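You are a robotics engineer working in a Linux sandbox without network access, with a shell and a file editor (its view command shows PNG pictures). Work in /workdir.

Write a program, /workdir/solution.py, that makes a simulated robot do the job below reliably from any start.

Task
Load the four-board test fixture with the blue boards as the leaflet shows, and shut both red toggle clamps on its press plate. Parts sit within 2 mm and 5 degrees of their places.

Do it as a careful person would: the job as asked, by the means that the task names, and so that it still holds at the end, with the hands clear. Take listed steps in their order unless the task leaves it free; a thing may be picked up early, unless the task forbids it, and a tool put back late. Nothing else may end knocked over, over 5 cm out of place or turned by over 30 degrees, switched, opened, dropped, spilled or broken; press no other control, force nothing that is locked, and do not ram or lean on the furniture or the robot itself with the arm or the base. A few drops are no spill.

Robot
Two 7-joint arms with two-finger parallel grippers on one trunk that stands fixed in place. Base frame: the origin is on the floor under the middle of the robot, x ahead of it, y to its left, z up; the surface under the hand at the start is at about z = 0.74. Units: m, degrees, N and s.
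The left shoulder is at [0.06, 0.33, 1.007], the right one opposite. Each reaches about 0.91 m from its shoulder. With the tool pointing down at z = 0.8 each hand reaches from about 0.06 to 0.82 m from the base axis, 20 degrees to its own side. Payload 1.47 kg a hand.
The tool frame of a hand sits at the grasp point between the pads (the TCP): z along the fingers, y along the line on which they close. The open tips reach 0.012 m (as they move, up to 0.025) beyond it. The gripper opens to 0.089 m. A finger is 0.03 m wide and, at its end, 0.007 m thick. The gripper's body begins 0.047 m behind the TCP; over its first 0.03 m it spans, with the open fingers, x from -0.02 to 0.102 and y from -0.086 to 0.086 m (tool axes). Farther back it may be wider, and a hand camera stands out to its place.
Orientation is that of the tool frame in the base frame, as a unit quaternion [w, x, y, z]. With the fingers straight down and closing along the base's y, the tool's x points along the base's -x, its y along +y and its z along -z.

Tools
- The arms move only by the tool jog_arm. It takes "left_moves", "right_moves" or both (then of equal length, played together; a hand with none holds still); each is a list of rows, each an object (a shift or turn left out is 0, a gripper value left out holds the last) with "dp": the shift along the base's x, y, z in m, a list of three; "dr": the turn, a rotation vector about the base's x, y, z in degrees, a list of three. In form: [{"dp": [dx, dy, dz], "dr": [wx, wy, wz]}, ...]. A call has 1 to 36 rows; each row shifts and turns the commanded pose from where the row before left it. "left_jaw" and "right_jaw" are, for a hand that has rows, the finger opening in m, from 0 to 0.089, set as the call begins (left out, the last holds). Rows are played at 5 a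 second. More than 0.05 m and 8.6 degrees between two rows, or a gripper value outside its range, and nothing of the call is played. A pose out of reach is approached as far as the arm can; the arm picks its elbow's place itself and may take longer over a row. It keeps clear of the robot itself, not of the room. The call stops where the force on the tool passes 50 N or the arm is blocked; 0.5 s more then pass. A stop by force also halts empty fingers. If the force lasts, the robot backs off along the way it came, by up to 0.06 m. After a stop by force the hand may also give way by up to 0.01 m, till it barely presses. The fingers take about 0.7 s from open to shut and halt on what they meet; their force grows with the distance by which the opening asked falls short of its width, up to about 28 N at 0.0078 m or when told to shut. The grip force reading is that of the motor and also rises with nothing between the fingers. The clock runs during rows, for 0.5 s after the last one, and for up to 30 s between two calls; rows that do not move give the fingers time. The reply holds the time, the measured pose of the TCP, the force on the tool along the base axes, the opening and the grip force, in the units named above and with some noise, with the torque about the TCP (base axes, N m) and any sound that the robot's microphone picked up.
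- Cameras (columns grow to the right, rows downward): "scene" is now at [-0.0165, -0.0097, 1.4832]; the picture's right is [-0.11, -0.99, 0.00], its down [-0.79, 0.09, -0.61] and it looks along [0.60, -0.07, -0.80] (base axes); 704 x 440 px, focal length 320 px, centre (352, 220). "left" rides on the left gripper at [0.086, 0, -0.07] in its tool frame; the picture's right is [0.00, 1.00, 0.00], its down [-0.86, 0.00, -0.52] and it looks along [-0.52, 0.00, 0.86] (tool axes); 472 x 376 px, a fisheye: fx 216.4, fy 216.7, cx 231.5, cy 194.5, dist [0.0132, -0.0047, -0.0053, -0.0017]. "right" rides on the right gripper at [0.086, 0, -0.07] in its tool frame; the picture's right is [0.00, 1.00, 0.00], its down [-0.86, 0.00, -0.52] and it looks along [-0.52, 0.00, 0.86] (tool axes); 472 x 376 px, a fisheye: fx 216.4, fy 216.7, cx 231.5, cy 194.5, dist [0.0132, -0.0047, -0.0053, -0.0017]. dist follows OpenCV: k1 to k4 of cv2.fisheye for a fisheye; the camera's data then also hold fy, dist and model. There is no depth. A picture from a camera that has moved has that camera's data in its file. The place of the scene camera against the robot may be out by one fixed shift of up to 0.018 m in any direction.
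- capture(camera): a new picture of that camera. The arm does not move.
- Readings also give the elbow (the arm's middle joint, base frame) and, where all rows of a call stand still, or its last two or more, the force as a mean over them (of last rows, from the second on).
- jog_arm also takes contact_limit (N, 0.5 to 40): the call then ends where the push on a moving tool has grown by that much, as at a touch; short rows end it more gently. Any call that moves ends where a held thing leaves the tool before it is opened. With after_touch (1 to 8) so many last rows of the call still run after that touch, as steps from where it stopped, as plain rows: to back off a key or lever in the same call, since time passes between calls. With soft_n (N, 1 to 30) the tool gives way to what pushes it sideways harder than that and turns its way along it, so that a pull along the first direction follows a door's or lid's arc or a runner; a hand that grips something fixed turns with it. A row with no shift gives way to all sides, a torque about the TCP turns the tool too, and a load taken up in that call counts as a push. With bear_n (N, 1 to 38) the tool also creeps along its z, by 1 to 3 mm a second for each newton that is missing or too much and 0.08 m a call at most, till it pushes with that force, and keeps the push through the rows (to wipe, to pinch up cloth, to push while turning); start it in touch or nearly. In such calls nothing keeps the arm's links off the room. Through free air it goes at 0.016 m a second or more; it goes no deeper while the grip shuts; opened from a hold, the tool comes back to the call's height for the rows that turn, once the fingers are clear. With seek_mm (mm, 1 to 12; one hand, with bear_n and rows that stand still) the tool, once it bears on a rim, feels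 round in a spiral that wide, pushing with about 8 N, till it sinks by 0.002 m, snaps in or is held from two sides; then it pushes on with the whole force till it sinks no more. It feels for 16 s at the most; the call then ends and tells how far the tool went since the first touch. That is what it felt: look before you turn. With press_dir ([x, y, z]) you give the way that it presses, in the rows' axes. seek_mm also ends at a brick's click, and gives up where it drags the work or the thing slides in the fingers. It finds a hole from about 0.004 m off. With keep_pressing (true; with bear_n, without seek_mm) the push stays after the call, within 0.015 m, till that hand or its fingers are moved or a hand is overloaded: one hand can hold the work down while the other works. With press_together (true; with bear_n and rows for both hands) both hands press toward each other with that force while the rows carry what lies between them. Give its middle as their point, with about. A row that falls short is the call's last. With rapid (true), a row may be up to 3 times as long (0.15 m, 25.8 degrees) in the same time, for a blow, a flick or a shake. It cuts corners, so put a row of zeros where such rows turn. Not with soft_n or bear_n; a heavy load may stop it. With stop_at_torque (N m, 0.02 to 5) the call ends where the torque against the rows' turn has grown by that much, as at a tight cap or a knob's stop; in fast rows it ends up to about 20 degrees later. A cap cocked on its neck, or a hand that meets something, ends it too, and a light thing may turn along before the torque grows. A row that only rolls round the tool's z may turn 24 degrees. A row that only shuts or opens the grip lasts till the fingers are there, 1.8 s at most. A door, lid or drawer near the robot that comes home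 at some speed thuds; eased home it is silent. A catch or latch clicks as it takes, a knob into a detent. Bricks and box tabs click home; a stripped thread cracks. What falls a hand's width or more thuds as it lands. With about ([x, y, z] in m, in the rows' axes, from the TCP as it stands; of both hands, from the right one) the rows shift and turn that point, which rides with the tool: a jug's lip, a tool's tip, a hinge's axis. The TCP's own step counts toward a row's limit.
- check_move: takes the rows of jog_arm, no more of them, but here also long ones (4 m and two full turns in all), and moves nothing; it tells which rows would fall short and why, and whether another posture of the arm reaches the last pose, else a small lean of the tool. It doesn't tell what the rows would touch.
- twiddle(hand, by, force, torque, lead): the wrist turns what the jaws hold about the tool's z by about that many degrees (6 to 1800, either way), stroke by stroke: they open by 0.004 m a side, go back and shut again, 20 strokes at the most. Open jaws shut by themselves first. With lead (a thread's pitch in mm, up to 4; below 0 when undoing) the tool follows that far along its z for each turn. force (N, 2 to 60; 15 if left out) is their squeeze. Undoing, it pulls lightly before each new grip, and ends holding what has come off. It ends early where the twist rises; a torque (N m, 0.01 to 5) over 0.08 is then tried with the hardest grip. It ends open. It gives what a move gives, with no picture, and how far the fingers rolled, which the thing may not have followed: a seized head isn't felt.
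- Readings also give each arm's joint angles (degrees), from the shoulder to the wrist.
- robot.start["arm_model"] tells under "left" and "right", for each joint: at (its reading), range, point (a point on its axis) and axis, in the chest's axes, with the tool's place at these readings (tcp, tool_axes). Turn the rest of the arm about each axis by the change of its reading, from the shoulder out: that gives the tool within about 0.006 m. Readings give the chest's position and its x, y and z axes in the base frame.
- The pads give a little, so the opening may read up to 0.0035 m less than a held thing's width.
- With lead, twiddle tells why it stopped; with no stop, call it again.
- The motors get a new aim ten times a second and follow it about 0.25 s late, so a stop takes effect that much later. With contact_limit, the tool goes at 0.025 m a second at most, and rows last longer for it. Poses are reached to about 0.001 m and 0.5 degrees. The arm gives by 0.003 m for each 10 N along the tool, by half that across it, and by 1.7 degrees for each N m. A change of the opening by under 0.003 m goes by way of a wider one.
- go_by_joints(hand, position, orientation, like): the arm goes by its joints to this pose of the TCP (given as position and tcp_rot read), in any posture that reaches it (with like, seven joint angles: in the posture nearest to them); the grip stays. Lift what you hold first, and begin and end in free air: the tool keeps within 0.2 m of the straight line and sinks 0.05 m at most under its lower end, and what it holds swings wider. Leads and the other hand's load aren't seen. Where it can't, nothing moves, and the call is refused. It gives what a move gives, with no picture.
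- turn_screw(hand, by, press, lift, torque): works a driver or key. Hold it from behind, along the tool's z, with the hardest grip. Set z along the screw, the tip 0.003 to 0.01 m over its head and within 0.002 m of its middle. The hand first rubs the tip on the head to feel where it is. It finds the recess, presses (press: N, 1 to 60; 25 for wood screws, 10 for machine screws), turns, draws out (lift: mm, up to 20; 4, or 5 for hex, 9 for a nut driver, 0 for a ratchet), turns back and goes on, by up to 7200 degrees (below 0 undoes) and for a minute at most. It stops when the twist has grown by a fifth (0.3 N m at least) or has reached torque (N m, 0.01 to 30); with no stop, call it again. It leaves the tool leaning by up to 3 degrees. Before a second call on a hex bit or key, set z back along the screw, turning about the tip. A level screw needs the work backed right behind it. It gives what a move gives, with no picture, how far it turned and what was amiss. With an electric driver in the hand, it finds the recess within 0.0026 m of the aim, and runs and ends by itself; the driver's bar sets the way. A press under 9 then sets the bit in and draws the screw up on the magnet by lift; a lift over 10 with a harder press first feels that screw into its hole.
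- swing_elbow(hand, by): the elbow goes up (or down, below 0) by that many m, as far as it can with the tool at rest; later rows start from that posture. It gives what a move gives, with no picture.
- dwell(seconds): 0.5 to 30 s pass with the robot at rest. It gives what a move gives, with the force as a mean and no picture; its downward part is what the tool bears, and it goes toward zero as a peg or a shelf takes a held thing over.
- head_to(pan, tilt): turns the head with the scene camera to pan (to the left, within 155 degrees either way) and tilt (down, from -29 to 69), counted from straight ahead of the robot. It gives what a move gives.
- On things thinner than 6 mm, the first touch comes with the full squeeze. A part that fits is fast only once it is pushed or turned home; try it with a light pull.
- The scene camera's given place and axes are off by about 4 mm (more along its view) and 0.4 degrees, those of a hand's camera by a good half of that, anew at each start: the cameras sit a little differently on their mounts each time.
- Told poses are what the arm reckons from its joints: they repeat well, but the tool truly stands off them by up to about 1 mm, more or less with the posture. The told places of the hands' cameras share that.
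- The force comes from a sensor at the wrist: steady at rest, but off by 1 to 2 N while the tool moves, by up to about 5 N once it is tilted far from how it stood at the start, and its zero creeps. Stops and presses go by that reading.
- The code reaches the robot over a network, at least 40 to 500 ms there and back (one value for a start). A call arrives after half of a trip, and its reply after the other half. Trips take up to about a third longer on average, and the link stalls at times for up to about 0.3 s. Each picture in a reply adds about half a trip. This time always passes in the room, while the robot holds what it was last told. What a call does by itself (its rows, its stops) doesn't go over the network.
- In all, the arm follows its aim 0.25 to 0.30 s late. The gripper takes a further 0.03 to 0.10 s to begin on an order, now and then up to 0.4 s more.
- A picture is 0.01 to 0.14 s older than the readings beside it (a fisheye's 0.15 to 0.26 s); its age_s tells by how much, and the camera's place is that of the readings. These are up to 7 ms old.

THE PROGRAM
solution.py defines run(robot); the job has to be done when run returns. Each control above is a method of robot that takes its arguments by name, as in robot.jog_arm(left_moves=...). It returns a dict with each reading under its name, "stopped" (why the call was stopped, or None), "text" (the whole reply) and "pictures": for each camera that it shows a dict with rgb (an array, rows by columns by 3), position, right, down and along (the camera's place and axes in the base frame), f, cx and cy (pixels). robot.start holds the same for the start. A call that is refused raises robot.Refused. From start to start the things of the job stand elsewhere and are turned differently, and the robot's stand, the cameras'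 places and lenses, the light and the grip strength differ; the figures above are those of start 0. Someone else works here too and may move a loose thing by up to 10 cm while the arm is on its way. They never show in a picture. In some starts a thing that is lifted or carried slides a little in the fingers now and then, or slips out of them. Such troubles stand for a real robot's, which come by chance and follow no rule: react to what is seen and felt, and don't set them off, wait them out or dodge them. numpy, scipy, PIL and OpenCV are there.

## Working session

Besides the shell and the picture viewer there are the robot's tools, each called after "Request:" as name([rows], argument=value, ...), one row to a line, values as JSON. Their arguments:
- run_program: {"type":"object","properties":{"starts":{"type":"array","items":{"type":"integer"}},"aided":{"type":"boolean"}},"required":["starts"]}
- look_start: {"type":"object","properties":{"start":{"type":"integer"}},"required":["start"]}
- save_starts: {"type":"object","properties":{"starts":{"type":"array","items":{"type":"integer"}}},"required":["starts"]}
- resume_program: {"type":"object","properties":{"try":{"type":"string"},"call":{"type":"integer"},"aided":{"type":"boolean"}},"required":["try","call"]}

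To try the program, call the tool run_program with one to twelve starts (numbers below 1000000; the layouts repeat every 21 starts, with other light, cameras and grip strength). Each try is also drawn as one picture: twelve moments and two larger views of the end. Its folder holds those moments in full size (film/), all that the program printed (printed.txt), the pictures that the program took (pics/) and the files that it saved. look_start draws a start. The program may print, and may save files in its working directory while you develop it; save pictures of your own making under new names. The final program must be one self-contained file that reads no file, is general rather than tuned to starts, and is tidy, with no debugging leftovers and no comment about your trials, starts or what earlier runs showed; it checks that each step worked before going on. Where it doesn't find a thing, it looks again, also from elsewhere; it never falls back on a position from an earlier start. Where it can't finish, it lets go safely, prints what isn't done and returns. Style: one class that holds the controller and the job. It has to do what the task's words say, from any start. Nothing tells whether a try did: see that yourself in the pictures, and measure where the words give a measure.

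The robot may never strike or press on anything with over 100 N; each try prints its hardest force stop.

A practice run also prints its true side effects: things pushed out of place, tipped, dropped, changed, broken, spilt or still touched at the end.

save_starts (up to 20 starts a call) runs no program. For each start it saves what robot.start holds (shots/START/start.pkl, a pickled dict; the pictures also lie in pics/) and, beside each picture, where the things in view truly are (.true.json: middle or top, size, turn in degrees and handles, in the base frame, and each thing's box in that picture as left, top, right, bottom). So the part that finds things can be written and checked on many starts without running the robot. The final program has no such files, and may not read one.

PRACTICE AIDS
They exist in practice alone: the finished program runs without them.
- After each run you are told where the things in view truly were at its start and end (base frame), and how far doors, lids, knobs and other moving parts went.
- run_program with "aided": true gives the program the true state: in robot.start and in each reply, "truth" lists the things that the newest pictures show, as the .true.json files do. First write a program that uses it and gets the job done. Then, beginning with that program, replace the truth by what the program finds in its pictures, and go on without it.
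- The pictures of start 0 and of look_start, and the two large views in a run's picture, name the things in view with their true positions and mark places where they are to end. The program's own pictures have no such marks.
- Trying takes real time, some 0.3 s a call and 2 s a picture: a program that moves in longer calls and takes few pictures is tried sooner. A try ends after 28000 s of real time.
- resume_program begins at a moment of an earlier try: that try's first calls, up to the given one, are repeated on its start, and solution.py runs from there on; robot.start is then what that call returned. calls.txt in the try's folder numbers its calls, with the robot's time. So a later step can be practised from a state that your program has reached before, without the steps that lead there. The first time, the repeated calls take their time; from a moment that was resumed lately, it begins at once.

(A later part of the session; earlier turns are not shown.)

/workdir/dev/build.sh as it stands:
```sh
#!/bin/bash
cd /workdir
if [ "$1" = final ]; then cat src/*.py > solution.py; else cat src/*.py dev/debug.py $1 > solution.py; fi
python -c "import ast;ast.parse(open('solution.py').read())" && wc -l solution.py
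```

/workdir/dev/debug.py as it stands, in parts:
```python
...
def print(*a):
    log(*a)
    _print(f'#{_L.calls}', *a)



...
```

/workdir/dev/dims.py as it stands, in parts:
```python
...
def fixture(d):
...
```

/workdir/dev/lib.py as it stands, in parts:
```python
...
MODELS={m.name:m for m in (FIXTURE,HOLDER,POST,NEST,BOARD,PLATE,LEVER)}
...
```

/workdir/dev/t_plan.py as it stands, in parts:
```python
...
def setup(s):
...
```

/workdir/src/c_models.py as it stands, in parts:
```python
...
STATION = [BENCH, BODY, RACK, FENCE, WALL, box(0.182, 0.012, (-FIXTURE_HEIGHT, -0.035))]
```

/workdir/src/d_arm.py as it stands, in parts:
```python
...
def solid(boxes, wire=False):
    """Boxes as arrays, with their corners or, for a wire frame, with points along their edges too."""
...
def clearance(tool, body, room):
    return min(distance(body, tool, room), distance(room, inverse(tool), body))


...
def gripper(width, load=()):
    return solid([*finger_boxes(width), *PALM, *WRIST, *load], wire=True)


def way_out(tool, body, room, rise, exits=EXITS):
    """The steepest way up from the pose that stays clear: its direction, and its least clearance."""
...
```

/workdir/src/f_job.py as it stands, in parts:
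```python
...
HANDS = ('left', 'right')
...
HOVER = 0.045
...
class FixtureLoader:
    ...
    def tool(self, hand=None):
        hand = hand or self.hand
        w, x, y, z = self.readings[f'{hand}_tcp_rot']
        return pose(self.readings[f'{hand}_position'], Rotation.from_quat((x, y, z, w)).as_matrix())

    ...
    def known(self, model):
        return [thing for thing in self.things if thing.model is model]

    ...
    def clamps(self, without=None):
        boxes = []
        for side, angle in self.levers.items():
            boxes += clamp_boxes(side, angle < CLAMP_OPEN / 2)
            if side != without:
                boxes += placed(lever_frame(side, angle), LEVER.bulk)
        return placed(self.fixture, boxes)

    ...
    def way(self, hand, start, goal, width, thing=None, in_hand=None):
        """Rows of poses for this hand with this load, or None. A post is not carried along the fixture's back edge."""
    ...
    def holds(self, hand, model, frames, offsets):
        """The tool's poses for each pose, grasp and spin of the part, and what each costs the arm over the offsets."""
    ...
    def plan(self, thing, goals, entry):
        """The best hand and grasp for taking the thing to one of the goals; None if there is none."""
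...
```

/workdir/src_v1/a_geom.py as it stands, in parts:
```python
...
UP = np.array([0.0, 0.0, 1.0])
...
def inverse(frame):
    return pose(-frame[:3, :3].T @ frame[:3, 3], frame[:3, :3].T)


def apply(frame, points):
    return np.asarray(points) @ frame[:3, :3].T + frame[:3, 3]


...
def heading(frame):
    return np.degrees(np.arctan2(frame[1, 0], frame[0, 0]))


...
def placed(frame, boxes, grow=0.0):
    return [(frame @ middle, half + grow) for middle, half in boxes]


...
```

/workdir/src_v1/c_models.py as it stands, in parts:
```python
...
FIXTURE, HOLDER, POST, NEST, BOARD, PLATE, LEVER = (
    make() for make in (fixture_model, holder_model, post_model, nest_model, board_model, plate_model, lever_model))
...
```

```bash
cd /workdir && sed -n 420,802p src/f_job.py; cat dev/debug.py; cat dev/t_plan.py
```

```text
    def plan(self, thing, goals, entry):
        """The best hand and grasp for taking the thing to one of the goals; None if there is none."""
        model, options, best = thing.model, [], None
        for hand in HANDS:
            room = self.room(hand, thing)
            takes, take_cost = self.holds(hand, model, [thing.frame], [HOVER * UP])
            gives, give_cost = self.holds(hand, model, goals, entry)
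            costs = take_cost.min(2) + give_cost.min(2) + [grasp.cost for grasp in model.grasps] + 0.4 * (hand != self.hand)
            options += [SimpleNamespace(cost=costs[g, k], hand=hand, room=room, goal=g, thing=thing, grasp=model.grasps[k],
                                        takes=(takes[0, k], take_cost[0, k]), gives=(gives[g, k], give_cost[g, k]))
                        for g, k in np.argwhere(np.isfinite(costs))]
        for option in sorted(options, key=lambda option: option.cost):
            if best and option.cost >= best.cost:
                break
            self.detail(option, thing, entry)
            if (option.cost < (best.cost if best else np.inf)
                    and self.way(option.hand, option.exit[-1], option.before, option.grasp.width, thing, option.in_hand)
                    and self.way(option.hand, self.tool(option.hand), option.above, option.grasp.opening)):
                best = option
        return best

    def detail(self, option, thing, entry):
        """Chooses an option's poses at both ends, and adds to its cost for coming near other things."""
        model, body, room = thing.model, gripper(option.grasp.opening), option.room
        steps = [shift(*self.fixture[:3, :3] @ offset) for offset in entry]

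        def easiest(tools, strains, steps):
            spares = [min(clearance(step @ tool, body, room) for step in steps) if np.isfinite(strain) else 0
                      for tool, strain in zip(tools, strains)]
            costs = strains - strains.min() + [tightness(spare) for spare in spares]
            option.cost += costs.min()
            return tools[costs.argmin()]

        option.take = easiest(*option.takes, [shift(), shift(z=HOVER / 2)] if model is POST else [shift()])
        option.give = easiest(*option.gives, [shift(), *steps])
        option.before, option.in_hand = steps[0] @ option.give, inverse(option.take) @ thing.frame
        option.cost += (gap(self.tool(option.hand), option.take)[1] + gap(option.take, option.give)[1]) / 400
        if not np.isfinite(option.cost):
            return
        x, y, _ = apply(inverse(self.fixture), thing.frame[:3, 3])
        between_clamps = (model is NEST or model is PLATE) and abs(x) < 0.02 and y > -0.085
        if between_clamps or (model is POST and lean(thing.frame) < 45):
            way = UP
        else:
            way, spare = way_out(option.take, gripper(option.grasp.opening, placed(option.in_hand, model.bulk)), room, HOVER)
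            option.cost += min(tightness(spare), 3) + 0.3 * np.linalg.norm(way[:2])
        option.cost += tightness(way_out(option.take, body, room, HOVER, [way])[1])
        option.above = shift(*way * HOVER) @ option.take
        option.exit = [option.above]
        if between_clamps:
            front, over = (self.fixture @ model.seats[0] @ shift(*offset) for offset in model.entry)
            raised = shift(z=max(0, over[2, 3] - thing.frame[2, 3]) / 2) @ thing.frame
            option.exit = [frame @ inverse(option.in_hand) for frame in (raised, over @ shift(y=min(y, 0)), front)]
            option.cost += solve(self.arms[option.hand], option.exit)[1].max()

    # ---- picking and placing

    def relocate(self, thing):
        """Measures a loose thing anew from close by."""
        view = self.capture()
        if thing.model is POST:
            holder = self.known(HOLDER)[0]
            frame = self.measure(holder, view, STANDING, 0.008)
            if frame is None:
                raise RuntimeError('the post holder does not show clearly')
            for post in self.known(POST):
                if any(gap(post.frame, holder.frame @ socket)[0] < 0.003 for socket in SOCKETS):
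                    post.frame = frame @ inverse(holder.frame) @ post.frame
            holder.frame = frame
            return
        frame = self.measure(thing, view, LOOSE, 0.01, [turn('z', a) for a in (-4, 0, 4, 176, 180, 184)])
        if frame is None:
            self.lose(thing)
            self.spot(view, [thing.model])
            raise RuntimeError(f'the {thing.model.name} is no longer where it was')
        lowest = underside(frame, solid(thing.model.bulk))
        thing.frame = shift(z=max(0, self.fixture[2, 3] - FIXTURE_HEIGHT - lowest)) @ frame

    def pick(self, plan):
        """Goes over the thing and takes it up; False if it lies too differently for the plan."""
        thing, name = plan.thing, plan.thing.model.name
        self.use(plan.hand)
        self.travel(plan.above, plan.grasp.opening)
        self.relocate(thing)
        take = thing.frame @ inverse(plan.in_hand)
        above = take @ inverse(plan.take) @ plan.above
        if (gap(take, plan.take)[0] > 0.012 or gap(take, plan.take)[1] > 8
                or clearance(take, gripper(plan.grasp.opening), self.room(self.hand, thing)) < 0.0005):
            return False
        if self.move(blend(take, above, 0.75), take, step=0.005, contact_limit=6):
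            if gap(self.tool(), take)[0] > 0.004:
                self.move(above)
                raise RuntimeError(f'the fingers met something on the way to the {name}')
            self.move(shift(z=0.0015) @ self.tool())
        self.set_jaw(0)
        if not -0.0045 < self.width() - plan.grasp.width < 0.0025:
            self.set_jaw(plan.grasp.opening)
            self.move(above)
            self.lose(thing)
            raise RuntimeError(f'the fingers missed the {name}')
        thing.in_hand = inverse(self.tool()) @ thing.frame
        thing.in_hand[1, 3] = plan.in_hand[1, 3]
        thing.grasp, thing.seat, self.held = plan.grasp, None, thing
        way_off = [above] if len(plan.exit) == 1 else [tool @ plan.in_hand @ inverse(thing.in_hand) for tool in plan.exit]
        if self.move(*way_off, step=0.005, contact_limit=20):
            self.move(take, step=0.005, contact_limit=8)
            self.release()
            raise RuntimeError(f'the {name} is stuck')
        return True

    def look_at_held(self):
        """A picture, and from it how the held thing sits in the fingers, in which it may have slid and swung."""
        thing, view = self.held, self.capture()
        if thing.model is not POST:
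            changes = [inverse(thing.frame) @ shift(z=-sag) @ self.tool() @ turn('y', swing) @ thing.in_hand
                       for sag in (0, 0.005, 0.01, 0.015) for swing in (-6, 0, 6)]
            frame = self.measure(thing, view, IN_HAND, 0.005, changes)
            if frame is not None:
                thing.frame, thing.in_hand = frame, inverse(self.tool()) @ frame
        return view

    def aim(self, seat):
        """The pose of the held thing's seat, measured along with the thing in one picture."""
        model = self.held.model
        seats = self.seats_in(model, self.look_at_held())
        return seats[seat] if seats else self.fixture @ model.seats[seat]

    def tool_for(self, goal):
        """The tool's pose that brings the held thing to this pose; a post may stand turned any way."""
        if self.held.model is POST:
            goal = goal @ turn('z', heading(inverse(goal) @ self.tool() @ self.held.in_hand))
        return goal @ inverse(self.held.in_hand)

    def lower(self, goal):
        """Lowers the held thing to the goal; whether it went home."""
        thing = self.held
        self.move(self.tool_for(goal @ shift(z=-0.0007)), step=0.003, contact_limit=12 if thing.model is POST else 6)
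        self.look_at_held()
        return thing.frame[2, 3] - goal[2, 3] < 0.0025 or (thing.model is POST and self.feel_for_bush())

    def feel_for_bush(self):
        """Feels round with the post till it sinks; whether a bush then holds it from the sides."""
        self.play([self.aims[self.hand]] * 3, bear_n=12, seek_mm=5, press_dir=[0, 0, -1])
        down = self.tool()
        raised = shift(z=0.003) @ down
        self.move(raised)
        inside = self.move(raised @ shift(y=0.004), step=0.001, contact_limit=5)
        self.move(raised, shift(z=0.0005) @ down, step=0.003)
        return bool(inside)

    def place(self, plan, seat):
        """Lines the held thing up over its seat, lowers it home, lets go and checks how it sits."""
        thing, model = plan.thing, plan.thing.model
        self.travel(plan.before @ plan.in_hand @ inverse(thing.in_hand))
        goal = self.aim(seat)
        outside, over = (self.tool_for(goal @ shift(*offset)) for offset in model.entry)
        home = False
        if not self.move(outside, over, step=0.005, contact_limit=8):
            for x, y in TRIALS:
                goal = self.aim(seat) @ shift(x, y)
                over = self.tool_for(goal @ shift(*model.entry[-1]))
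                self.move(over, step=0.005, contact_limit=8)
                home = self.lower(goal)
                if home:
                    break
                self.move(over, step=0.01)
        if not home:
            self.move(outside, step=0.01)
            raise RuntimeError(f'the {model.name} does not go home')
        self.release()
        if model is POST:
            thing.frame, thing.seat = self.fixture @ model.seats[seat], seat
        elif not self.check_seat(thing, self.capture()) or thing.seat is None:
            raise RuntimeError(f'the {model.name} was not seen to sit right')

    def release(self):
        """Opens the fingers a little and lifts them off."""
        thing, self.held = self.held, None
        thing.frame = self.tool() @ thing.in_hand
        self.set_jaw(thing.grasp.opening)
        way = way_out(self.tool(), gripper(thing.grasp.opening), self.room(self.hand, thing), HOVER)[0]
        self.move(shift(*way * HOVER) @ self.aims[self.hand], step=0.015)

    def free_spots(self, thing):
        """Poses on the bench where the thing would lie clear of everything, the nearest first."""
        room = solid(placed(self.fixture, STATION[1:]) + self.clamps() + self.bulks(thing))
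        body = solid(placed(shift(), thing.model.bulk, 0.025), wire=True)
        spots = [self.fixture @ shift(x, y, -FIXTURE_HEIGHT) @ turn('z', angle) @ rest for rest in thing.model.rests
                 for x in np.arange(-0.48, 0.43, 0.06) for y in np.arange(-0.3, 0.01, 0.06) for angle in range(0, 360, 45)]
        spots.sort(key=lambda spot: gap(spot, thing.frame)[0] + gap(spot, thing.frame)[1] / 1500)
        return [spot for spot in spots if clearance(spot, body, room) > 0]

    def lay(self, spot):
        """Lays the held thing on this spot of the bench."""
        self.travel(shift(z=0.025) @ spot @ inverse(self.held.in_hand))
        self.look_at_held()
        self.move(self.tool_for(shift(z=-0.001) @ spot), step=0.003, contact_limit=5)
        self.release()

    def put_down(self):
        """Lays the held thing on the nearest free spot that the hand can reach, else on what is under it."""
        thing, body = self.held, gripper(self.held.grasp.opening)
        thing.frame, room = self.tool() @ thing.in_hand, self.room(self.hand)
        for spot in self.free_spots(thing)[:200]:
            tool = self.tool_for(spot)
            if (np.isfinite(solve(self.arms[self.hand], [tool])[1][0]) and clearance(tool, body, room) > 0.002
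                    and self.way(self.hand, self.tool(), shift(z=0.025) @ tool, self.width(), thing, thing.in_hand)):
                return self.lay(tool @ thing.in_hand)
        self.move(shift(z=BENCH_HEIGHT - thing.frame[2, 3]) @ self.tool(), step=0.005, contact_limit=5)
        return self.release()

    def shift_to(self, thing, spots):
        """Moves the thing to one of these spots on the bench."""
        for _ in range(3):
            plan = self.plan(thing, spots, [(0, 0, 0.025)]) if spots else None
            if plan and self.pick(plan):
                return self.lay(plan.give @ plan.in_hand)
        raise RuntimeError(f'there is no way to grasp the {thing.model.name}')

    def shift_nearer(self, thing, goals):
        """Lays a thing that no single grasp can bring to its seat on a spot from where one can."""
        was, spots = thing.frame, []
        for spot in self.free_spots(thing)[:400:3]:
            thing.frame = spot
            onward = self.plan(thing, goals, thing.model.entry)
            if onward and onward.cost < (5 if thing.model is POST else 2.5):
                spots.append(spot)
            if len(spots) == 12:
                break
        thing.frame = was
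        self.shift_to(thing, spots)

    def install(self, model):
        """Brings one more part of this kind to a free seat; one that lies on the fixture goes first."""
        free = [k for k in range(len(model.seats)) if all(thing.seat != k for thing in self.known(model))]
        free = free[:1] if model is POST else free
        goals = [self.fixture @ model.seats[k] for k in free]
        loose = [thing for thing in self.known(model) if thing.seat is None]
        loose = list(filter(self.on_fixture, loose)) or loose
        if not loose:
            raise RuntimeError(f'no {model.name} was found')
        for _ in range(3):
            plans = [plan for plan in (self.plan(thing, goals, model.entry) for thing in loose) if plan]
            if not plans:
                return self.shift_nearer(loose[0], goals)
            plan = min(plans, key=lambda plan: plan.cost)
            if self.pick(plan):
                return self.place(plan, free[plan.goal])
            loose = [plan.thing]
        raise RuntimeError(f'the {model.name} cannot be grasped')

    # ---- the clamps

    def lever_angle(self, side, view):
        """How far open the view shows the clamp's lever; None if it does not show."""
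        fits = [fit(LEVER, self.fixture @ lever_frame(side, angle), [view], (0.001, 0.001, 0.001, 1, 8, 0.01))
                for angle in range(0, 70, 6)]
        best = max(fits, key=lambda found: found.count)
        return self.swing_of(side, best.frame) if best.count >= 12 else None

    def swing_of(self, side, frame):
        """The angle of a lever whose grip is at this pose."""
        x, _, z = apply(inverse(self.fixture @ lever_frame(side, 0)) @ frame, 0.068 * UP)
        return np.degrees(np.arctan2(x, z))

    def arc(self, side, grasp, first, last, step=2.5):
        """The tool's poses as it swings a lever from one angle to another."""
        angles = np.linspace(first, last, int(abs(last - first) / step) + 2)
        return [self.fixture @ lever_frame(side, angle) @ grasp.tool for angle in angles]

    def plan_lever(self, side):
        options = []
        for hand in HANDS:
            room = self.room(hand, lever=side)
            for grasp in LEVER.grasps:
                ends = self.arc(side, grasp, self.levers[side], -4, 90)
                strain = solve(self.arms[hand], ends + [tool @ shift(z=-HOVER) for tool in ends])[1].max()
                cost = strain + tightness(clearance(ends[0], gripper(grasp.opening), room))
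                options.append((cost + sum((180 - lean(tool)) ** 2 for tool in ends) / 4000, hand, grasp, ends[0]))
        for cost, hand, grasp, take in sorted(options, key=lambda option: option[0]):
            if np.isfinite(cost) and self.way(hand, self.tool(hand), take @ shift(z=-HOVER), grasp.opening):
                return hand, grasp
        raise RuntimeError('a clamp is out of reach')

    def shut(self, side):
        """Takes the clamp's lever between the fingers and swings it upright, till it clicks and is at its stop."""
        hand, grasp = self.plan_lever(side)
        self.use(hand)
        take, *swing = self.arc(side, grasp, self.levers[side], min(self.levers[side], 8))
        self.travel(take @ shift(z=-HOVER), grasp.opening)
        self.heard, reached = '', None
        if not self.move(take, step=0.005, contact_limit=6):
            self.set_jaw(0)
            if abs(self.width() - grasp.width) < 0.004 and not self.play(swing, contact_limit=30):
                for force in (12, 25):
                    self.play(self.arc(side, grasp, self.swing_of(side, self.aims[hand] @ inverse(grasp.tool)), -12, 1.5),
                              contact_limit=force)
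                    reached = self.swing_of(side, self.tool() @ inverse(grasp.tool))
                    if 'click' in self.heard:
                        break
                self.move(self.arc(side, grasp, reached + 1, reached + 1)[0])
            self.set_jaw(grasp.opening)
        self.move(self.aims[hand] @ shift(z=-HOVER), step=0.015)
        seen = self.lever_angle(side, self.capture())
        print('lever', reached, seen, self.heard)
        if reached is None or not ('click' in self.heard or reached < -3):
            self.levers[side] = max(1, next(angle for angle in (reached, seen, self.levers[side]) if angle is not None))
            raise RuntimeError('a clamp did not shut')
        self.levers[side] = 0

    # ---- the job

    def survey(self):
        """Parks both hands, finds the fixture, and learns how each hand's camera sits."""
        self.use(None)
        if self.fixture is None:
            for hand in HANDS:
                self.reset_posture(hand)
            self.find_leaflet([self.find_fixture()])
        for hand, models in (('left', [NEST]), ('right', [HOLDER, PLATE, BOARD])):
            if hand not in self.fixture_by:
                views = self.calibrate(hand)
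                self.find_leaflet(views)
                for view in views:
                    self.spot(view)
                for model in models:
                    self.search(model)

    def unfinished(self):
        """The kinds of parts that are not all in their seats, in the leaflet's order."""
        return [model for model in PARTS if sum(thing.seat is not None for thing in self.known(model)) < model.count]

    def step(self):
        """Does the next thing that is to be done; False if nothing is left."""
        model = next(iter(self.unfinished()), None)
        if self.held:
            self.put_down()
        elif len(self.fixture_by) < len(HANDS):
            self.survey()
        elif model and len(self.known(model)) < model.count:
            if model is POST:
                self.search_posts()
            else:
                self.search(model)
            if len(self.known(model)) < model.count:
                raise RuntimeError(f'a {model.name} was not found')
        elif not self.inspected:
            self.inspect()
        elif model:
            self.install(model)
            self.inspected = model is not BOARD or self.unfinished()[0] is BOARD
        elif any(self.levers.values()):
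            self.shut(max(SIDES, key=lambda side: (self.levers[side] > 0, HANDS[side > 0] == self.hand)))
        else:
            self.use(None)
            return False
        return True

    def run(self):
        for _ in range(MOST_TROUBLES):
            try:
                while self.step():
                    pass
                return print('The fixture is loaded and both clamps are shut.')
            except RuntimeError as trouble:
                print(f'Trouble: {trouble}.')
                self.inspected = self.fixture is None or not self.unfinished()
        return self.give_up()

    def give_up(self):
        try:
            if self.held:
                self.put_down()
            self.use(None)
        except RuntimeError as trouble:
            print(f'Trouble: {trouble}.')
        left = [f'{model.name} not in place' for model in self.unfinished()]
        left += [f'{HANDS[side > 0]} clamp not shut' for side, angle in self.levers.items() if angle]
        print('Not done:', '; '.join(left or ['hands not parked']))


def run(robot):
    FixtureLoader(robot).run()


# ================================================================== development hooks
import pickle as _pk, time as _tm, traceback as _tb
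np.set_printoptions(precision=4, suppress=True, linewidth=200)
_fit, _settle = fit, settle
_L = SimpleNamespace(n=0, calls=0, quiet=0, fits=[], file=open('log.txt', 'w'))
_print = print


def log(*a):
    _print(*a, file=_L.file, flush=True)


def print(*a):
    log(*a)
    _print(f'#{_L.calls}', *a)



def _show(f):
    return f'{np.round(f[:3, 3] * 1e3, 1)} yaw {heading(f):.2f} lean {lean(f):.2f}'


def _note(model, found, views, blockers, before):
    ns = [getattr(v, 'n', -1) for v in views]
    d = inverse(before) @ found.frame
    log(f'      fit {model.name} v{ns} q{found.quality:.2f} n{found.count} {_show(found.frame)} moved {np.round(d[:3, 3] * 1e3, 1)} {np.round(rotation_between(np.eye(4), d), 1)}')
    _L.fits.append((model.name, ns, found.frame, found.quality, list(blockers)))


def fit(model, frame, views, freedom, reaches=(4, 3, 2, 1.5), blockers=(), mount_freedom=None):
    found = _fit(model, frame, views, freedom, reaches, blockers, mount_freedom)
    if not _L.quiet and model is not LEVER:
        _note(model, found, views, blockers, frame)
        if mount_freedom:
            log('      mount', np.round(found.mount[:3, 3] * 1e3, 2), np.round(rotation_between(np.eye(4), found.mount), 2))
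    return found


def settle(model, guesses, views, radius, freedom, blockers=(), *a, **k):
    _L.quiet += 1
    found = _settle(model, guesses, views, radius, freedom, blockers, *a, **k)
    _L.quiet -= 1
    _note(model, found, views, blockers, min(guesses, key=lambda g: gap(g, found.frame)[1]))
    return found


class Debug(FixtureLoader):
    def call(self, control, **a):
        reply = super().call(control, **a)
        _L.calls += 1
        if control != 'capture':
            h = self.hand or a.get('hand', 'left')
            rows = a.get(h + '_moves', [])
            opts = {k: v for k, v in a.items() if 'moves' not in k and k not in ('position', 'orientation', 'like')}
            log(f"  #{_L.calls} t{reply['time']:.1f} {control[:3]} {h[0]} r{len(rows)} {opts} -> {np.round(np.array(reply[h + '_position']) * 1e3, 1)} w{reply[h + '_grip_width'] * 1e3:.1f} F{reply[h + '_contact_force']} j{np.round(reply[h + '_joint angles']).astype(int)}"
                  + (f" STOP {reply['stopped']}" if reply['stopped'] else '')
                  + ''.join(f' {k}={v}' for k, v in reply.items() if k not in self.robot.start and k not in ('stopped', 'truth') and not any(w in k for w in ('torque', 'mean force', 'allow'))))
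        return reply

    def play(self, poses, jaw=None, **k):
        r = super().play(poses, jaw, **k)
        if not r:
            log(f'      off {np.round((self.tool()[:3, 3] - poses[-1][:3, 3]) * 1e3, 1)} {np.round(rotation_between(poses[-1], self.tool()), 1)}')
        return r

    def view_of(self, camera, picture):
        view = super().view_of(camera, picture)
        _L.n += 1
        view.n = _L.n
        log(f'  #{_L.calls} picture v{view.n} {camera}')
        _pk.dump(dict(picture=picture, camera=camera, mount=self.mounts[camera], blockers=view.blockers, tool=self.tool(camera) if camera != 'scene' else None,
                      truth=self.readings.get('truth'), held=self.held and (self.held.model.name, self.held.in_hand), fixture=self.fixture, things=[(t.model.name, t.frame, t.seat) for t in self.things]), open(f'v{view.n:03d}.pkl', 'wb'))
        return view

    def plan(self, thing, goals, entry):
        t = _tm.process_time()
        p = super().plan(thing, goals, entry)
        log(f'    plan {thing.model.name} at {_show(thing.frame)}:', p and f'{p.hand} cost {p.cost:.2f} lean {180 - lean(p.take):.0f}/{180 - lean(p.give):.0f} w {p.grasp.width} goal {p.goal}', f'{_tm.process_time() - t:.1f}s')
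        return p


def _name(x):
    x = getattr(x, 'thing', x); x = getattr(x, 'model', x)
    return getattr(x, 'name', x if isinstance(x, (str, int)) else '')


def _traced(name):
    def method(self, *a, **k):
        log(f'== {name}', *[_name(x) for x in a[:1]], f'(call {_L.calls})')
        return getattr(FixtureLoader, name)(self, *a, **k)
    setattr(Debug, name, method)


for _n in ('calibrate', 'search', 'pick', 'place', 'release', 'shut', 'install', 'put_down', 'lay', 'shift_nearer', 'shift_to', 'inspect', 'feel_for_bush', 'search_posts'):
    if hasattr(FixtureLoader, _n):
        _traced(_n)


def run(robot):
    try:
        Debug(robot).run()
    except Exception:
        print(_tb.format_exc())
    _pk.dump(_L.fits, open('fits.pkl', 'wb'))
    print('cpu', _tm.process_time())
exec(open('dev/lib.py').read())
def setup(s):
    st=pickle.load(open(f'shots/{s}/start.pkl','rb')); T=truth(s)
    L=FixtureLoader(SimpleNamespace(start=st))
    pv=np.mean([np.array(t['pivot'])+(0,-.135 if 'first' in t['name'] else .135,0) for t in T if 'toggle' in t['name']],0); L.adopt(shift(pv[0],pv[1],.782)@turn('z',-90)); L.things.append(SimpleNamespace(model=LEAFLET,frame=L.fixture@shift(.017,.113,-.042)@turn('z',-5),seat=None)); L.tool=lambda hand=None: PARKING[hand or L.hand]
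    h=L.fixture[:2,3]+(.12,-.3); L.things.append(SimpleNamespace(model=HOLDER,frame=shift(*h,.74)@turn('z',90),seat=None))
    for d in (.025,-.025): L.things.append(SimpleNamespace(model=POST,frame=shift(h[0],h[1]+d,.744),seat=None))
    for t in T:
        m={'timer board':BOARD,'probe nest':NEST,'press plate':PLATE}.get(t['name'])
        if m: L.things.append(SimpleNamespace(model=m,frame=shift(*t['centre'][:2],.74 if m is not BOARD else t['centre'][2]-.009)@turn('z',t['yaw']),seat=None))
    return L
if __name__=='__main__':
  for s in map(int,sys.argv[1:]):
    L=setup(s); out=f'{s} {L.fixture[:2,3].round(2)}: '; t0=time.time()
    for m in (POST,NEST,BOARD,PLATE):
        free=list(range(len(m.seats)))
        for th in L.known(m):
            fr=free[:1] if m is POST else free
            p=L.plan(th,[L.fixture@m.seats[k] for k in fr],m.entry)
            if p is None: out+=f' {m.name}:NONE'; k=free[0]
            else: k=fr[p.goal]; L.hand=p.hand; out+=f' {m.name.split()[-1][:2]}{k}{p.hand[0]}[{p.cost:.1f} t{180-lean(p.take):.0f}]'
            free.remove(k); th.frame=L.fixture@m.seats[k]
    for side in SIDES:
        try: h,g=L.plan_lever(side); out+=f' lever{h[0]}'
        except RuntimeError: out+=' lever:NONE'
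    print(out,round(time.time()-t0,1),flush=True)
```

```bash
cd /workdir && cat dev/lib.py && cat > dev/t9.py <<'EOF'
exec(open('dev/t_plan.py').read().split("if __name__")[0])
for s in (1,17):
    L=setup(s)
    print(s,[(t.model.name,np.round(apply(inverse(L.fixture),t.frame[:3,3]),3).tolist(),round(heading(inverse(L.fixture)@t.frame))) for t in L.things])
    for m in (POST,NEST,BOARD,PLATE):
        free=list(range(len(m.seats)))
        for th in L.known(m):
            fr=free[:1] if m is POST else free
            goals=[L.fixture@m.seats[k] for k in fr]
            p=L.plan(th,goals,m.entry)
            if p is None:
                print('NONE',m.name,th.frame[:3,3],fr)
                for hand in HANDS:
                    takes, tc = L.holds(hand, m, [th.frame], [HOVER * UP])
                    gives, gc = L.holds(hand, m, goals, m.entry)
                    print(hand,np.isfinite(tc).sum(),np.isfinite(gc).sum(),np.isfinite(tc.min(2)+gc.min(2)).sum())
                k=free[0]
            else: k=fr[p.goal]; L.hand=p.hand
            free.remove(k); th.frame=L.fixture@m.seats[k]
EOF
python dev/t9.py
```

```text
import sys,pickle,glob,os,time,json; sys.path.insert(0,'/workdir/dev')
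for _f in sorted(glob.glob('/workdir/src/*.py')): exec(compile(open(_f).read(),_f,'exec'))
from cam import save,grid
from base import qmat
np.set_printoptions(precision=4,suppress=True,linewidth=170)
def getview(n,hand,mount=np.eye(4)):
    p=pickle.load(open('runs/'+n+'.pkl','rb')); r=p['reading']
    tool=pose(r[hand+'_position'],qmat(r[hand+'_tcp_rot']))
    v=make_view(p,mount,placed(tool,finger_boxes(r[hand+'_grip_width'])+PALM,0.003)); v.raw=p['rgb']; v.tool=tool; return v
def draw(model,frame,view,sc=3,crop=True,reach=1.5,blockers=(),im=None):
    m=match_edges(model,frame,view,reach,blockers); px=project(view,apply(frame,m.points)); miss=((px-m.pixels)*m.across).sum(1)
    if im is None: im=cv2.resize((255*np.clip(view.rgb*0.5,0,1)**0.8).astype(np.uint8),None,fx=sc,fy=sc,interpolation=cv2.INTER_CUBIC)
    for p,s,d in zip(px,m.strength,miss):
        c=(0,255,0) if s>0.2 and abs(d)<0.8 else (255,255,0) if s>0.2 else (255,0,0)
        cv2.circle(im,tuple(int(round(((a+.5)*sc-.5)*16)) for a in p),14,c,-1,cv2.LINE_AA,4)
    if crop and len(px):
        g=10 if crop is True else crop
        lo=np.maximum((px.min(0)-g)*sc,0).astype(int); hi=((px.max(0)+g)*sc).astype(int); im=im[lo[1]:hi[1],lo[0]:hi[0]]
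    return im
def show(f): return f'{np.round(f[:3,3]*1e3,1)} yaw {heading(f):.2f} lean {lean(f):.2f}'
def wire(view,boxes,sc=2,im=None,col=(0,255,255)):
    if im is None: im=cv2.resize((255*np.clip(view.rgb*0.5,0,1)**0.8).astype(np.uint8),None,fx=sc,fy=sc,interpolation=cv2.INTER_CUBIC)
    for m,h in boxes:
        for i,a in enumerate(CORNERS):
            for b in CORNERS[i+1:]:
                if (a!=b).sum()==1:
                    P=apply(m,(a+np.linspace(0,1,20)[:,None]*(b-a))*h); P=P[apply(inverse(view.frame),P)[:,2]>0.02]
                    if len(P)>1: cv2.polylines(im,[np.clip(((project(view,P)+.5)*sc-.5)*16,-1e6,1e6).astype(np.int32)],False,col,1,cv2.LINE_AA,4)
    return im
def truth(s):
    th={}
    for c in ['scene','left','right']:
        for t in json.load(open(f'/workdir/shots/{s}/pics/000_{c}.true.json'))['things']: th[(t['name'],tuple(t['centre']))]=t
    return list(th.values())
MODELS={m.name:m for m in (FIXTURE,HOLDER,POST,NEST,BOARD,PLATE,LEVER)}
def rv(run,n):
    d=pickle.load(open(glob.glob(f'/workdir/runs/{run}*/v{n:03d}.pkl')[0],'rb'))
    v=make_view(d['picture'],d['mount'],d['blockers']); v.raw=d['picture']['rgb']; v.d=d; v.tool=d['tool']; return v
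def rfits(run): return pickle.load(open(glob.glob(f'/workdir/runs/{run}*/fits.pkl')[0],'rb'))
def overlay(run,n,sc=2):
    v=rv(run,n); im=cv2.resize((255*np.clip(v.rgb*0.5,0,1)**0.8).astype(np.uint8),None,fx=sc,fy=sc,interpolation=cv2.INTER_CUBIC)
    for name,ns,fr,q,bl in rfits(run):
        if ns==[n]: im=draw(MODELS[name],fr,v,sc,False,blockers=bl,im=im)
    cv2.putText(im,str(n),(5,25),0,.8,(255,255,0),2)
    return im
def loader(run,n,start=0,hand=None):
    """A FixtureLoader in the state of saved view n."""
    v=rv(run,n); st=pickle.load(open(f'/workdir/shots/{start}/start.pkl','rb'))
    L=FixtureLoader(SimpleNamespace(start=st)); L.fixture=v.d['fixture']; L.hand=hand or v.d['camera']
    L.things=[SimpleNamespace(model=MODELS[m],frame=f,seat=s) for m,f,s in v.d['things']]
    L.tools={h:PARKING[h] for h in HANDS}
    if v.tool is not None: L.tools[v.d['camera']]=v.tool
    L.tool=lambda hand=None: L.tools[hand or L.hand]
    return L,v
1 [('leaflet', [0.017, 0.113, -0.042], -5), ('post holder', [0.3, 0.12, -0.042], 180), ('guide post', [0.275, 0.12, -0.038], 90), ('guide post', [0.325, 0.12, -0.038], 90), ('probe nest', [-0.39, -0.113, -0.042], -112), ('board', [-0.221, -0.074, -0.042], -1), ('board', [0.006, -0.28, -0.042], 98), ('board', [-0.233, 0.011, -0.042], 73), ('board', [0.04, -0.142, -0.033], -40), ('press plate', [0.337, -0.136, -0.042], -62)]
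NONE board [0.649 0.233 0.74 ] [1, 3]
left 34 58 39
right 4 82 8
17 [('leaflet', [0.017, 0.113, -0.042], -5), ('post holder', [0.3, 0.12, -0.042], 180), ('guide post', [0.275, 0.12, -0.038], 90), ('guide post', [0.325, 0.12, -0.038], 90), ('probe nest', [-0.284, -0.001, -0.042], 94), ('board', [-0.15, -0.23, -0.042], -106), ('board', [-0.062, -0.141, -0.033], 142), ('board', [0.083, -0.134, -0.033], -32), ('board', [0.039, -0.27, -0.042], 24), ('press plate', [0.263, -0.092, -0.042], -108)]
NONE probe nest [0.687 0.184 0.74 ] [0]
left 30 10 10
right 0 18 0
```

```bash
cd /workdir && cat >> dev/t9.py <<'EOF'
EOF
cat > dev/t9.py <<'EOF'
exec(open('dev/t_plan.py').read().split("if __name__")[0])
for s,name,idx in ((1,'board',2),(17,'probe nest',0)):
    L=setup(s)
    m=MODELS[name]; th=L.known(m)[idx]
    goals=[L.fixture@x for x in m.seats]
    od=L.detail
    def det(o,thing,entry):
        c0=o.cost; od(o,thing,entry)
        msg=f'{o.hand} g{o.goal} w{o.grasp.width} c0 {c0:.2f} c {o.cost:.2f} take clr {clearance(o.take,gripper(o.grasp.opening),o.room)*1e3:.1f} give clr {clearance(o.give,gripper(o.grasp.opening),o.room)*1e3:.1f}'
        if np.isfinite(o.cost):
            msg+=f' carry {bool(L.way(o.hand, o.exit[-1], o.before, o.grasp.width, thing, o.in_hand))} app {bool(L.way(o.hand, L.tool(o.hand), o.above, o.grasp.opening))}'
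        if hasattr(o,'above'): msg+=f' out {(o.above-o.take)[:3,3]} {way_out(o.take,gripper(o.grasp.opening),o.room,HOVER)}'
        if s==17 or o.goal==1: print(msg)
    L.detail=det
    print(L.plan(th,goals,m.entry) is not None)
EOF
python dev/t9.py | head -70
```

```text
left g1 w0.0238 c0 0.46 c inf take clr -9.7 give clr 6.4
left g1 w0.0238 c0 0.49 c inf take clr -9.7 give clr 6.4
left g1 w0.0238 c0 0.56 c inf take clr -12.3 give clr 2.0
left g1 w0.0238 c0 0.56 c inf take clr -10.0 give clr 2.0
left g1 w0.016 c0 0.64 c inf take clr -13.6 give clr 16.3
left g1 w0.016 c0 0.65 c inf take clr -14.2 give clr 21.2
left g1 w0.0238 c0 0.75 c inf take clr -20.1 give clr 2.0
left g1 w0.0238 c0 0.75 c inf take clr -20.1 give clr 2.0
left g1 w0.0238 c0 1.03 c inf take clr -24.9 give clr 2.0
left g1 w0.0238 c0 1.03 c inf take clr -24.9 give clr 2.0
left g1 w0.016 c0 1.32 c inf take clr -7.6 give clr 21.2
left g1 w0.0238 c0 1.40 c inf take clr -25.9 give clr 2.0
left g1 w0.0238 c0 1.40 c inf take clr -25.9 give clr 2.0
right g1 w0.0238 c0 1.79 c inf take clr -25.9 give clr 2.0
right g1 w0.0238 c0 1.79 c inf take clr -25.9 give clr 2.0
left g1 w0.0238 c0 1.86 c inf take clr -23.2 give clr 2.0
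left g1 w0.0238 c0 1.86 c inf take clr -23.2 give clr 2.0
left g1 w0.016 c0 1.93 c inf take clr -1.6 give clr 21.2
right g1 w0.0238 c0 2.18 c inf take clr -23.2 give clr 2.0
right g1 w0.0238 c0 2.18 c inf take clr -23.2 give clr 2.0
True
left g0 w0.011 c0 0.76 c inf take clr -8.8 give clr 9.3
left g0 w0.011 c0 0.76 c inf take clr -11.0 give clr 9.3
left g0 w0.011 c0 0.90 c inf take clr -14.4 give clr 9.3
left g0 w0.011 c0 0.90 c inf take clr -10.4 give clr 9.3
left g0 w0.011 c0 1.14 c inf take clr -21.5 give clr 9.3
left g0 w0.011 c0 1.15 c inf take clr -21.5 give clr 9.3
left g0 w0.011 c0 1.15 c inf take clr -11.3 give clr 9.3
left g0 w0.011 c0 1.15 c inf take clr -6.4 give clr 9.3
left g0 w0.011 c0 1.55 c inf take clr -24.9 give clr 9.2
left g0 w0.011 c0 1.55 c inf take clr -24.9 give clr 9.2
False
```

```bash
cd /workdir && cat > dev/t9.py <<'EOF'
exec(open('dev/t_plan.py').read().split("if __name__")[0])
for s,name,idx in ((17,'probe nest',0),(1,'board',2)):
    L=setup(s)
    m=MODELS[name]; th=L.known(m)[idx]
    goals=[L.fixture@x for x in m.seats]
    od=L.detail
    def det(o,thing,entry):
        c0=o.cost; od(o,thing,entry)
        body=gripper(o.grasp.opening)
        groups={'station':placed(L.fixture,STATION),'clamps':L.clamps(),**{t.model.name+str(i):placed(t.frame,t.model.bulk) for i,t in enumerate(L.things) if t is not thing}}
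        cl={k:round(clearance(o.take,body,solid(b))*1e3,1) for k,b in groups.items()}
        if s==17 or o.goal==1: print(o.hand,o.goal,f'{c0:.2f} {o.cost:.2f}',np.round(o.take[:3,2],2),np.round(o.take[:3,0],2),{k:v for k,v in cl.items() if v<8})
    L.detail=det
    print(L.plan(th,goals,m.entry) is not None)
EOF
python dev/t9.py | head -70
```

```text
left 0 0.76 inf [-0.02  0.34 -0.94] [-0.07  0.94  0.34] {'clamps': -8.8}
left 0 0.76 inf [-0.02  0.34 -0.94] [ 0.07 -0.94 -0.34] {'clamps': -11.0}
left 0 0.90 inf [-0.03  0.42 -0.91] [ 0.06 -0.9  -0.42] {'clamps': -14.4}
left 0 0.90 inf [-0.03  0.42 -0.91] [-0.06  0.9   0.42] {'clamps': -10.4}
left 0 1.14 inf [-0.03  0.5  -0.87] [ 0.06 -0.86 -0.5 ] {'station': -1.5, 'clamps': -21.5}
left 0 1.15 inf [-0.03  0.5  -0.87] [-0.06  0.86  0.5 ] {'clamps': -21.5}
left 0 1.15 inf [-0.02  0.26 -0.97] [-0.07  0.96  0.26] {'clamps': -11.3}
left 0 1.15 inf [-0.02  0.26 -0.97] [ 0.07 -0.96 -0.26] {'clamps': -6.4}
left 0 1.55 inf [-0.04  0.57 -0.82] [ 0.06 -0.82 -0.57] {'station': -12.8, 'clamps': -24.9}
left 0 1.55 inf [-0.04  0.57 -0.82] [-0.06  0.82  0.57] {'clamps': -24.9}
False
left 1 0.46 inf [ 0.04  0.12 -0.99] [0.29 0.95 0.12] {'clamps': -9.7}
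left 1 0.49 inf [ 0.04  0.12 -0.99] [-0.29 -0.95 -0.12] {'clamps': -9.7}
left 1 0.56 inf [ 0.07  0.23 -0.97] [0.28 0.93 0.24] {'clamps': -12.3}
left 1 0.56 inf [ 0.07  0.23 -0.97] [-0.28 -0.93 -0.24] {'clamps': -10.0}
left 1 0.64 inf [ 0.12 -0.04 -0.99] [ 0.95 -0.29  0.12] {'clamps': -13.6}
left 1 0.65 inf [ 0.23 -0.07 -0.97] [ 0.93 -0.28  0.24] {'clamps': -14.2}
left 1 0.75 inf [ 0.1   0.34 -0.93] [-0.27 -0.89 -0.36] {'clamps': -20.1}
left 1 0.75 inf [ 0.1   0.34 -0.93] [0.27 0.89 0.36] {'clamps': -20.1}
left 1 1.03 inf [ 0.14  0.45 -0.88] [-0.26 -0.84 -0.47] {'station': 3.2, 'clamps': -24.9}
left 1 1.03 inf [ 0.14  0.45 -0.88] [0.26 0.84 0.47] {'clamps': -24.9}
left 1 1.32 inf [ 0.34 -0.1  -0.93] [ 0.89 -0.27  0.36] {'clamps': -7.6}
left 1 1.40 inf [ 0.17  0.55 -0.82] [-0.24 -0.78 -0.57] {'station': -12.5, 'clamps': -25.9}
left 1 1.40 inf [ 0.17  0.55 -0.82] [0.24 0.78 0.57] {'clamps': -25.9}
right 1 1.79 inf [ 0.17  0.55 -0.82] [0.24 0.78 0.57] {'clamps': -25.9}
right 1 1.79 inf [ 0.17  0.55 -0.82] [-0.24 -0.78 -0.57] {'station': -12.5, 'clamps': -25.9}
left 1 1.86 inf [ 0.2   0.64 -0.74] [-0.22 -0.71 -0.67] {'station': -18.1, 'clamps': -23.2}
left 1 1.86 inf [ 0.2   0.64 -0.74] [0.22 0.71 0.67] {'clamps': -23.2}
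left 1 1.93 inf [ 0.34 -0.1  -0.93] [-0.89  0.27 -0.36] {'clamps': -1.6}
right 1 2.18 inf [ 0.2   0.64 -0.74] [-0.22 -0.71 -0.67] {'station': -18.1, 'clamps': -23.2}
right 1 2.18 inf [ 0.2   0.64 -0.74] [0.22 0.71 0.67] {'clamps': -23.2}
True
```

View /workdir/shots/17/pics/000_scene.png

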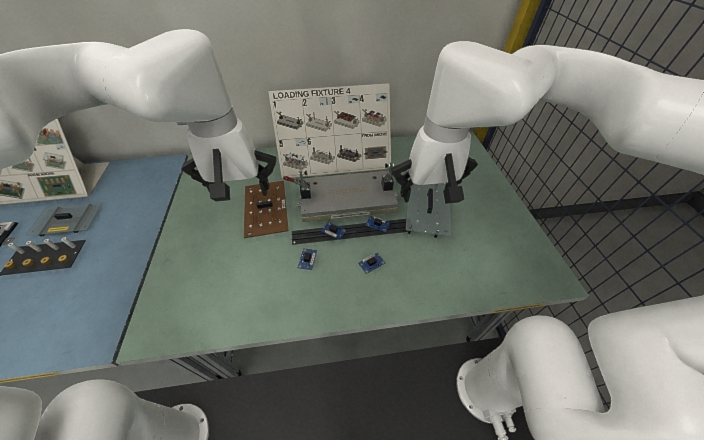

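```bash
cd /workdir && dev/build.sh && cat dev/log.sh && ls runs | tail -30
```

```text
1671 solution.py
#!/bin/bash
# log.sh RUN [from] [to]
sed 's/ \(left\|right\) joints allow.*//; s/ left_mean force.*//; s/STOP stopped in row \([0-9]*\) ([a-z]* hand): /STOP r\1 /' $(ls /workdir/runs/$1*/log.txt /workdir/runs/$1*/printed.txt 2>/dev/null | head -1) | grep -v '^      off' | grep -v '    plan' | awk -v a=${2:-0} -v b=${3:-9999} '/^  #[0-9]+/{n=substr($1,2)+0} n>=a&&n<=b' | sed 's/ j\[[-0-9 ]*\]//; s/  */ /g' | cut -c1-${W:-150}
003_start5
004_start5
005_start1
006_start1
007_start0
008_start0
009_start1
009_start2
009_start3
009_start4
009_start5
009_start6
010_start10
010_start11
010_start12
010_start13
010_start14
010_start15
010_start16
010_start7
010_start8
010_start9
```

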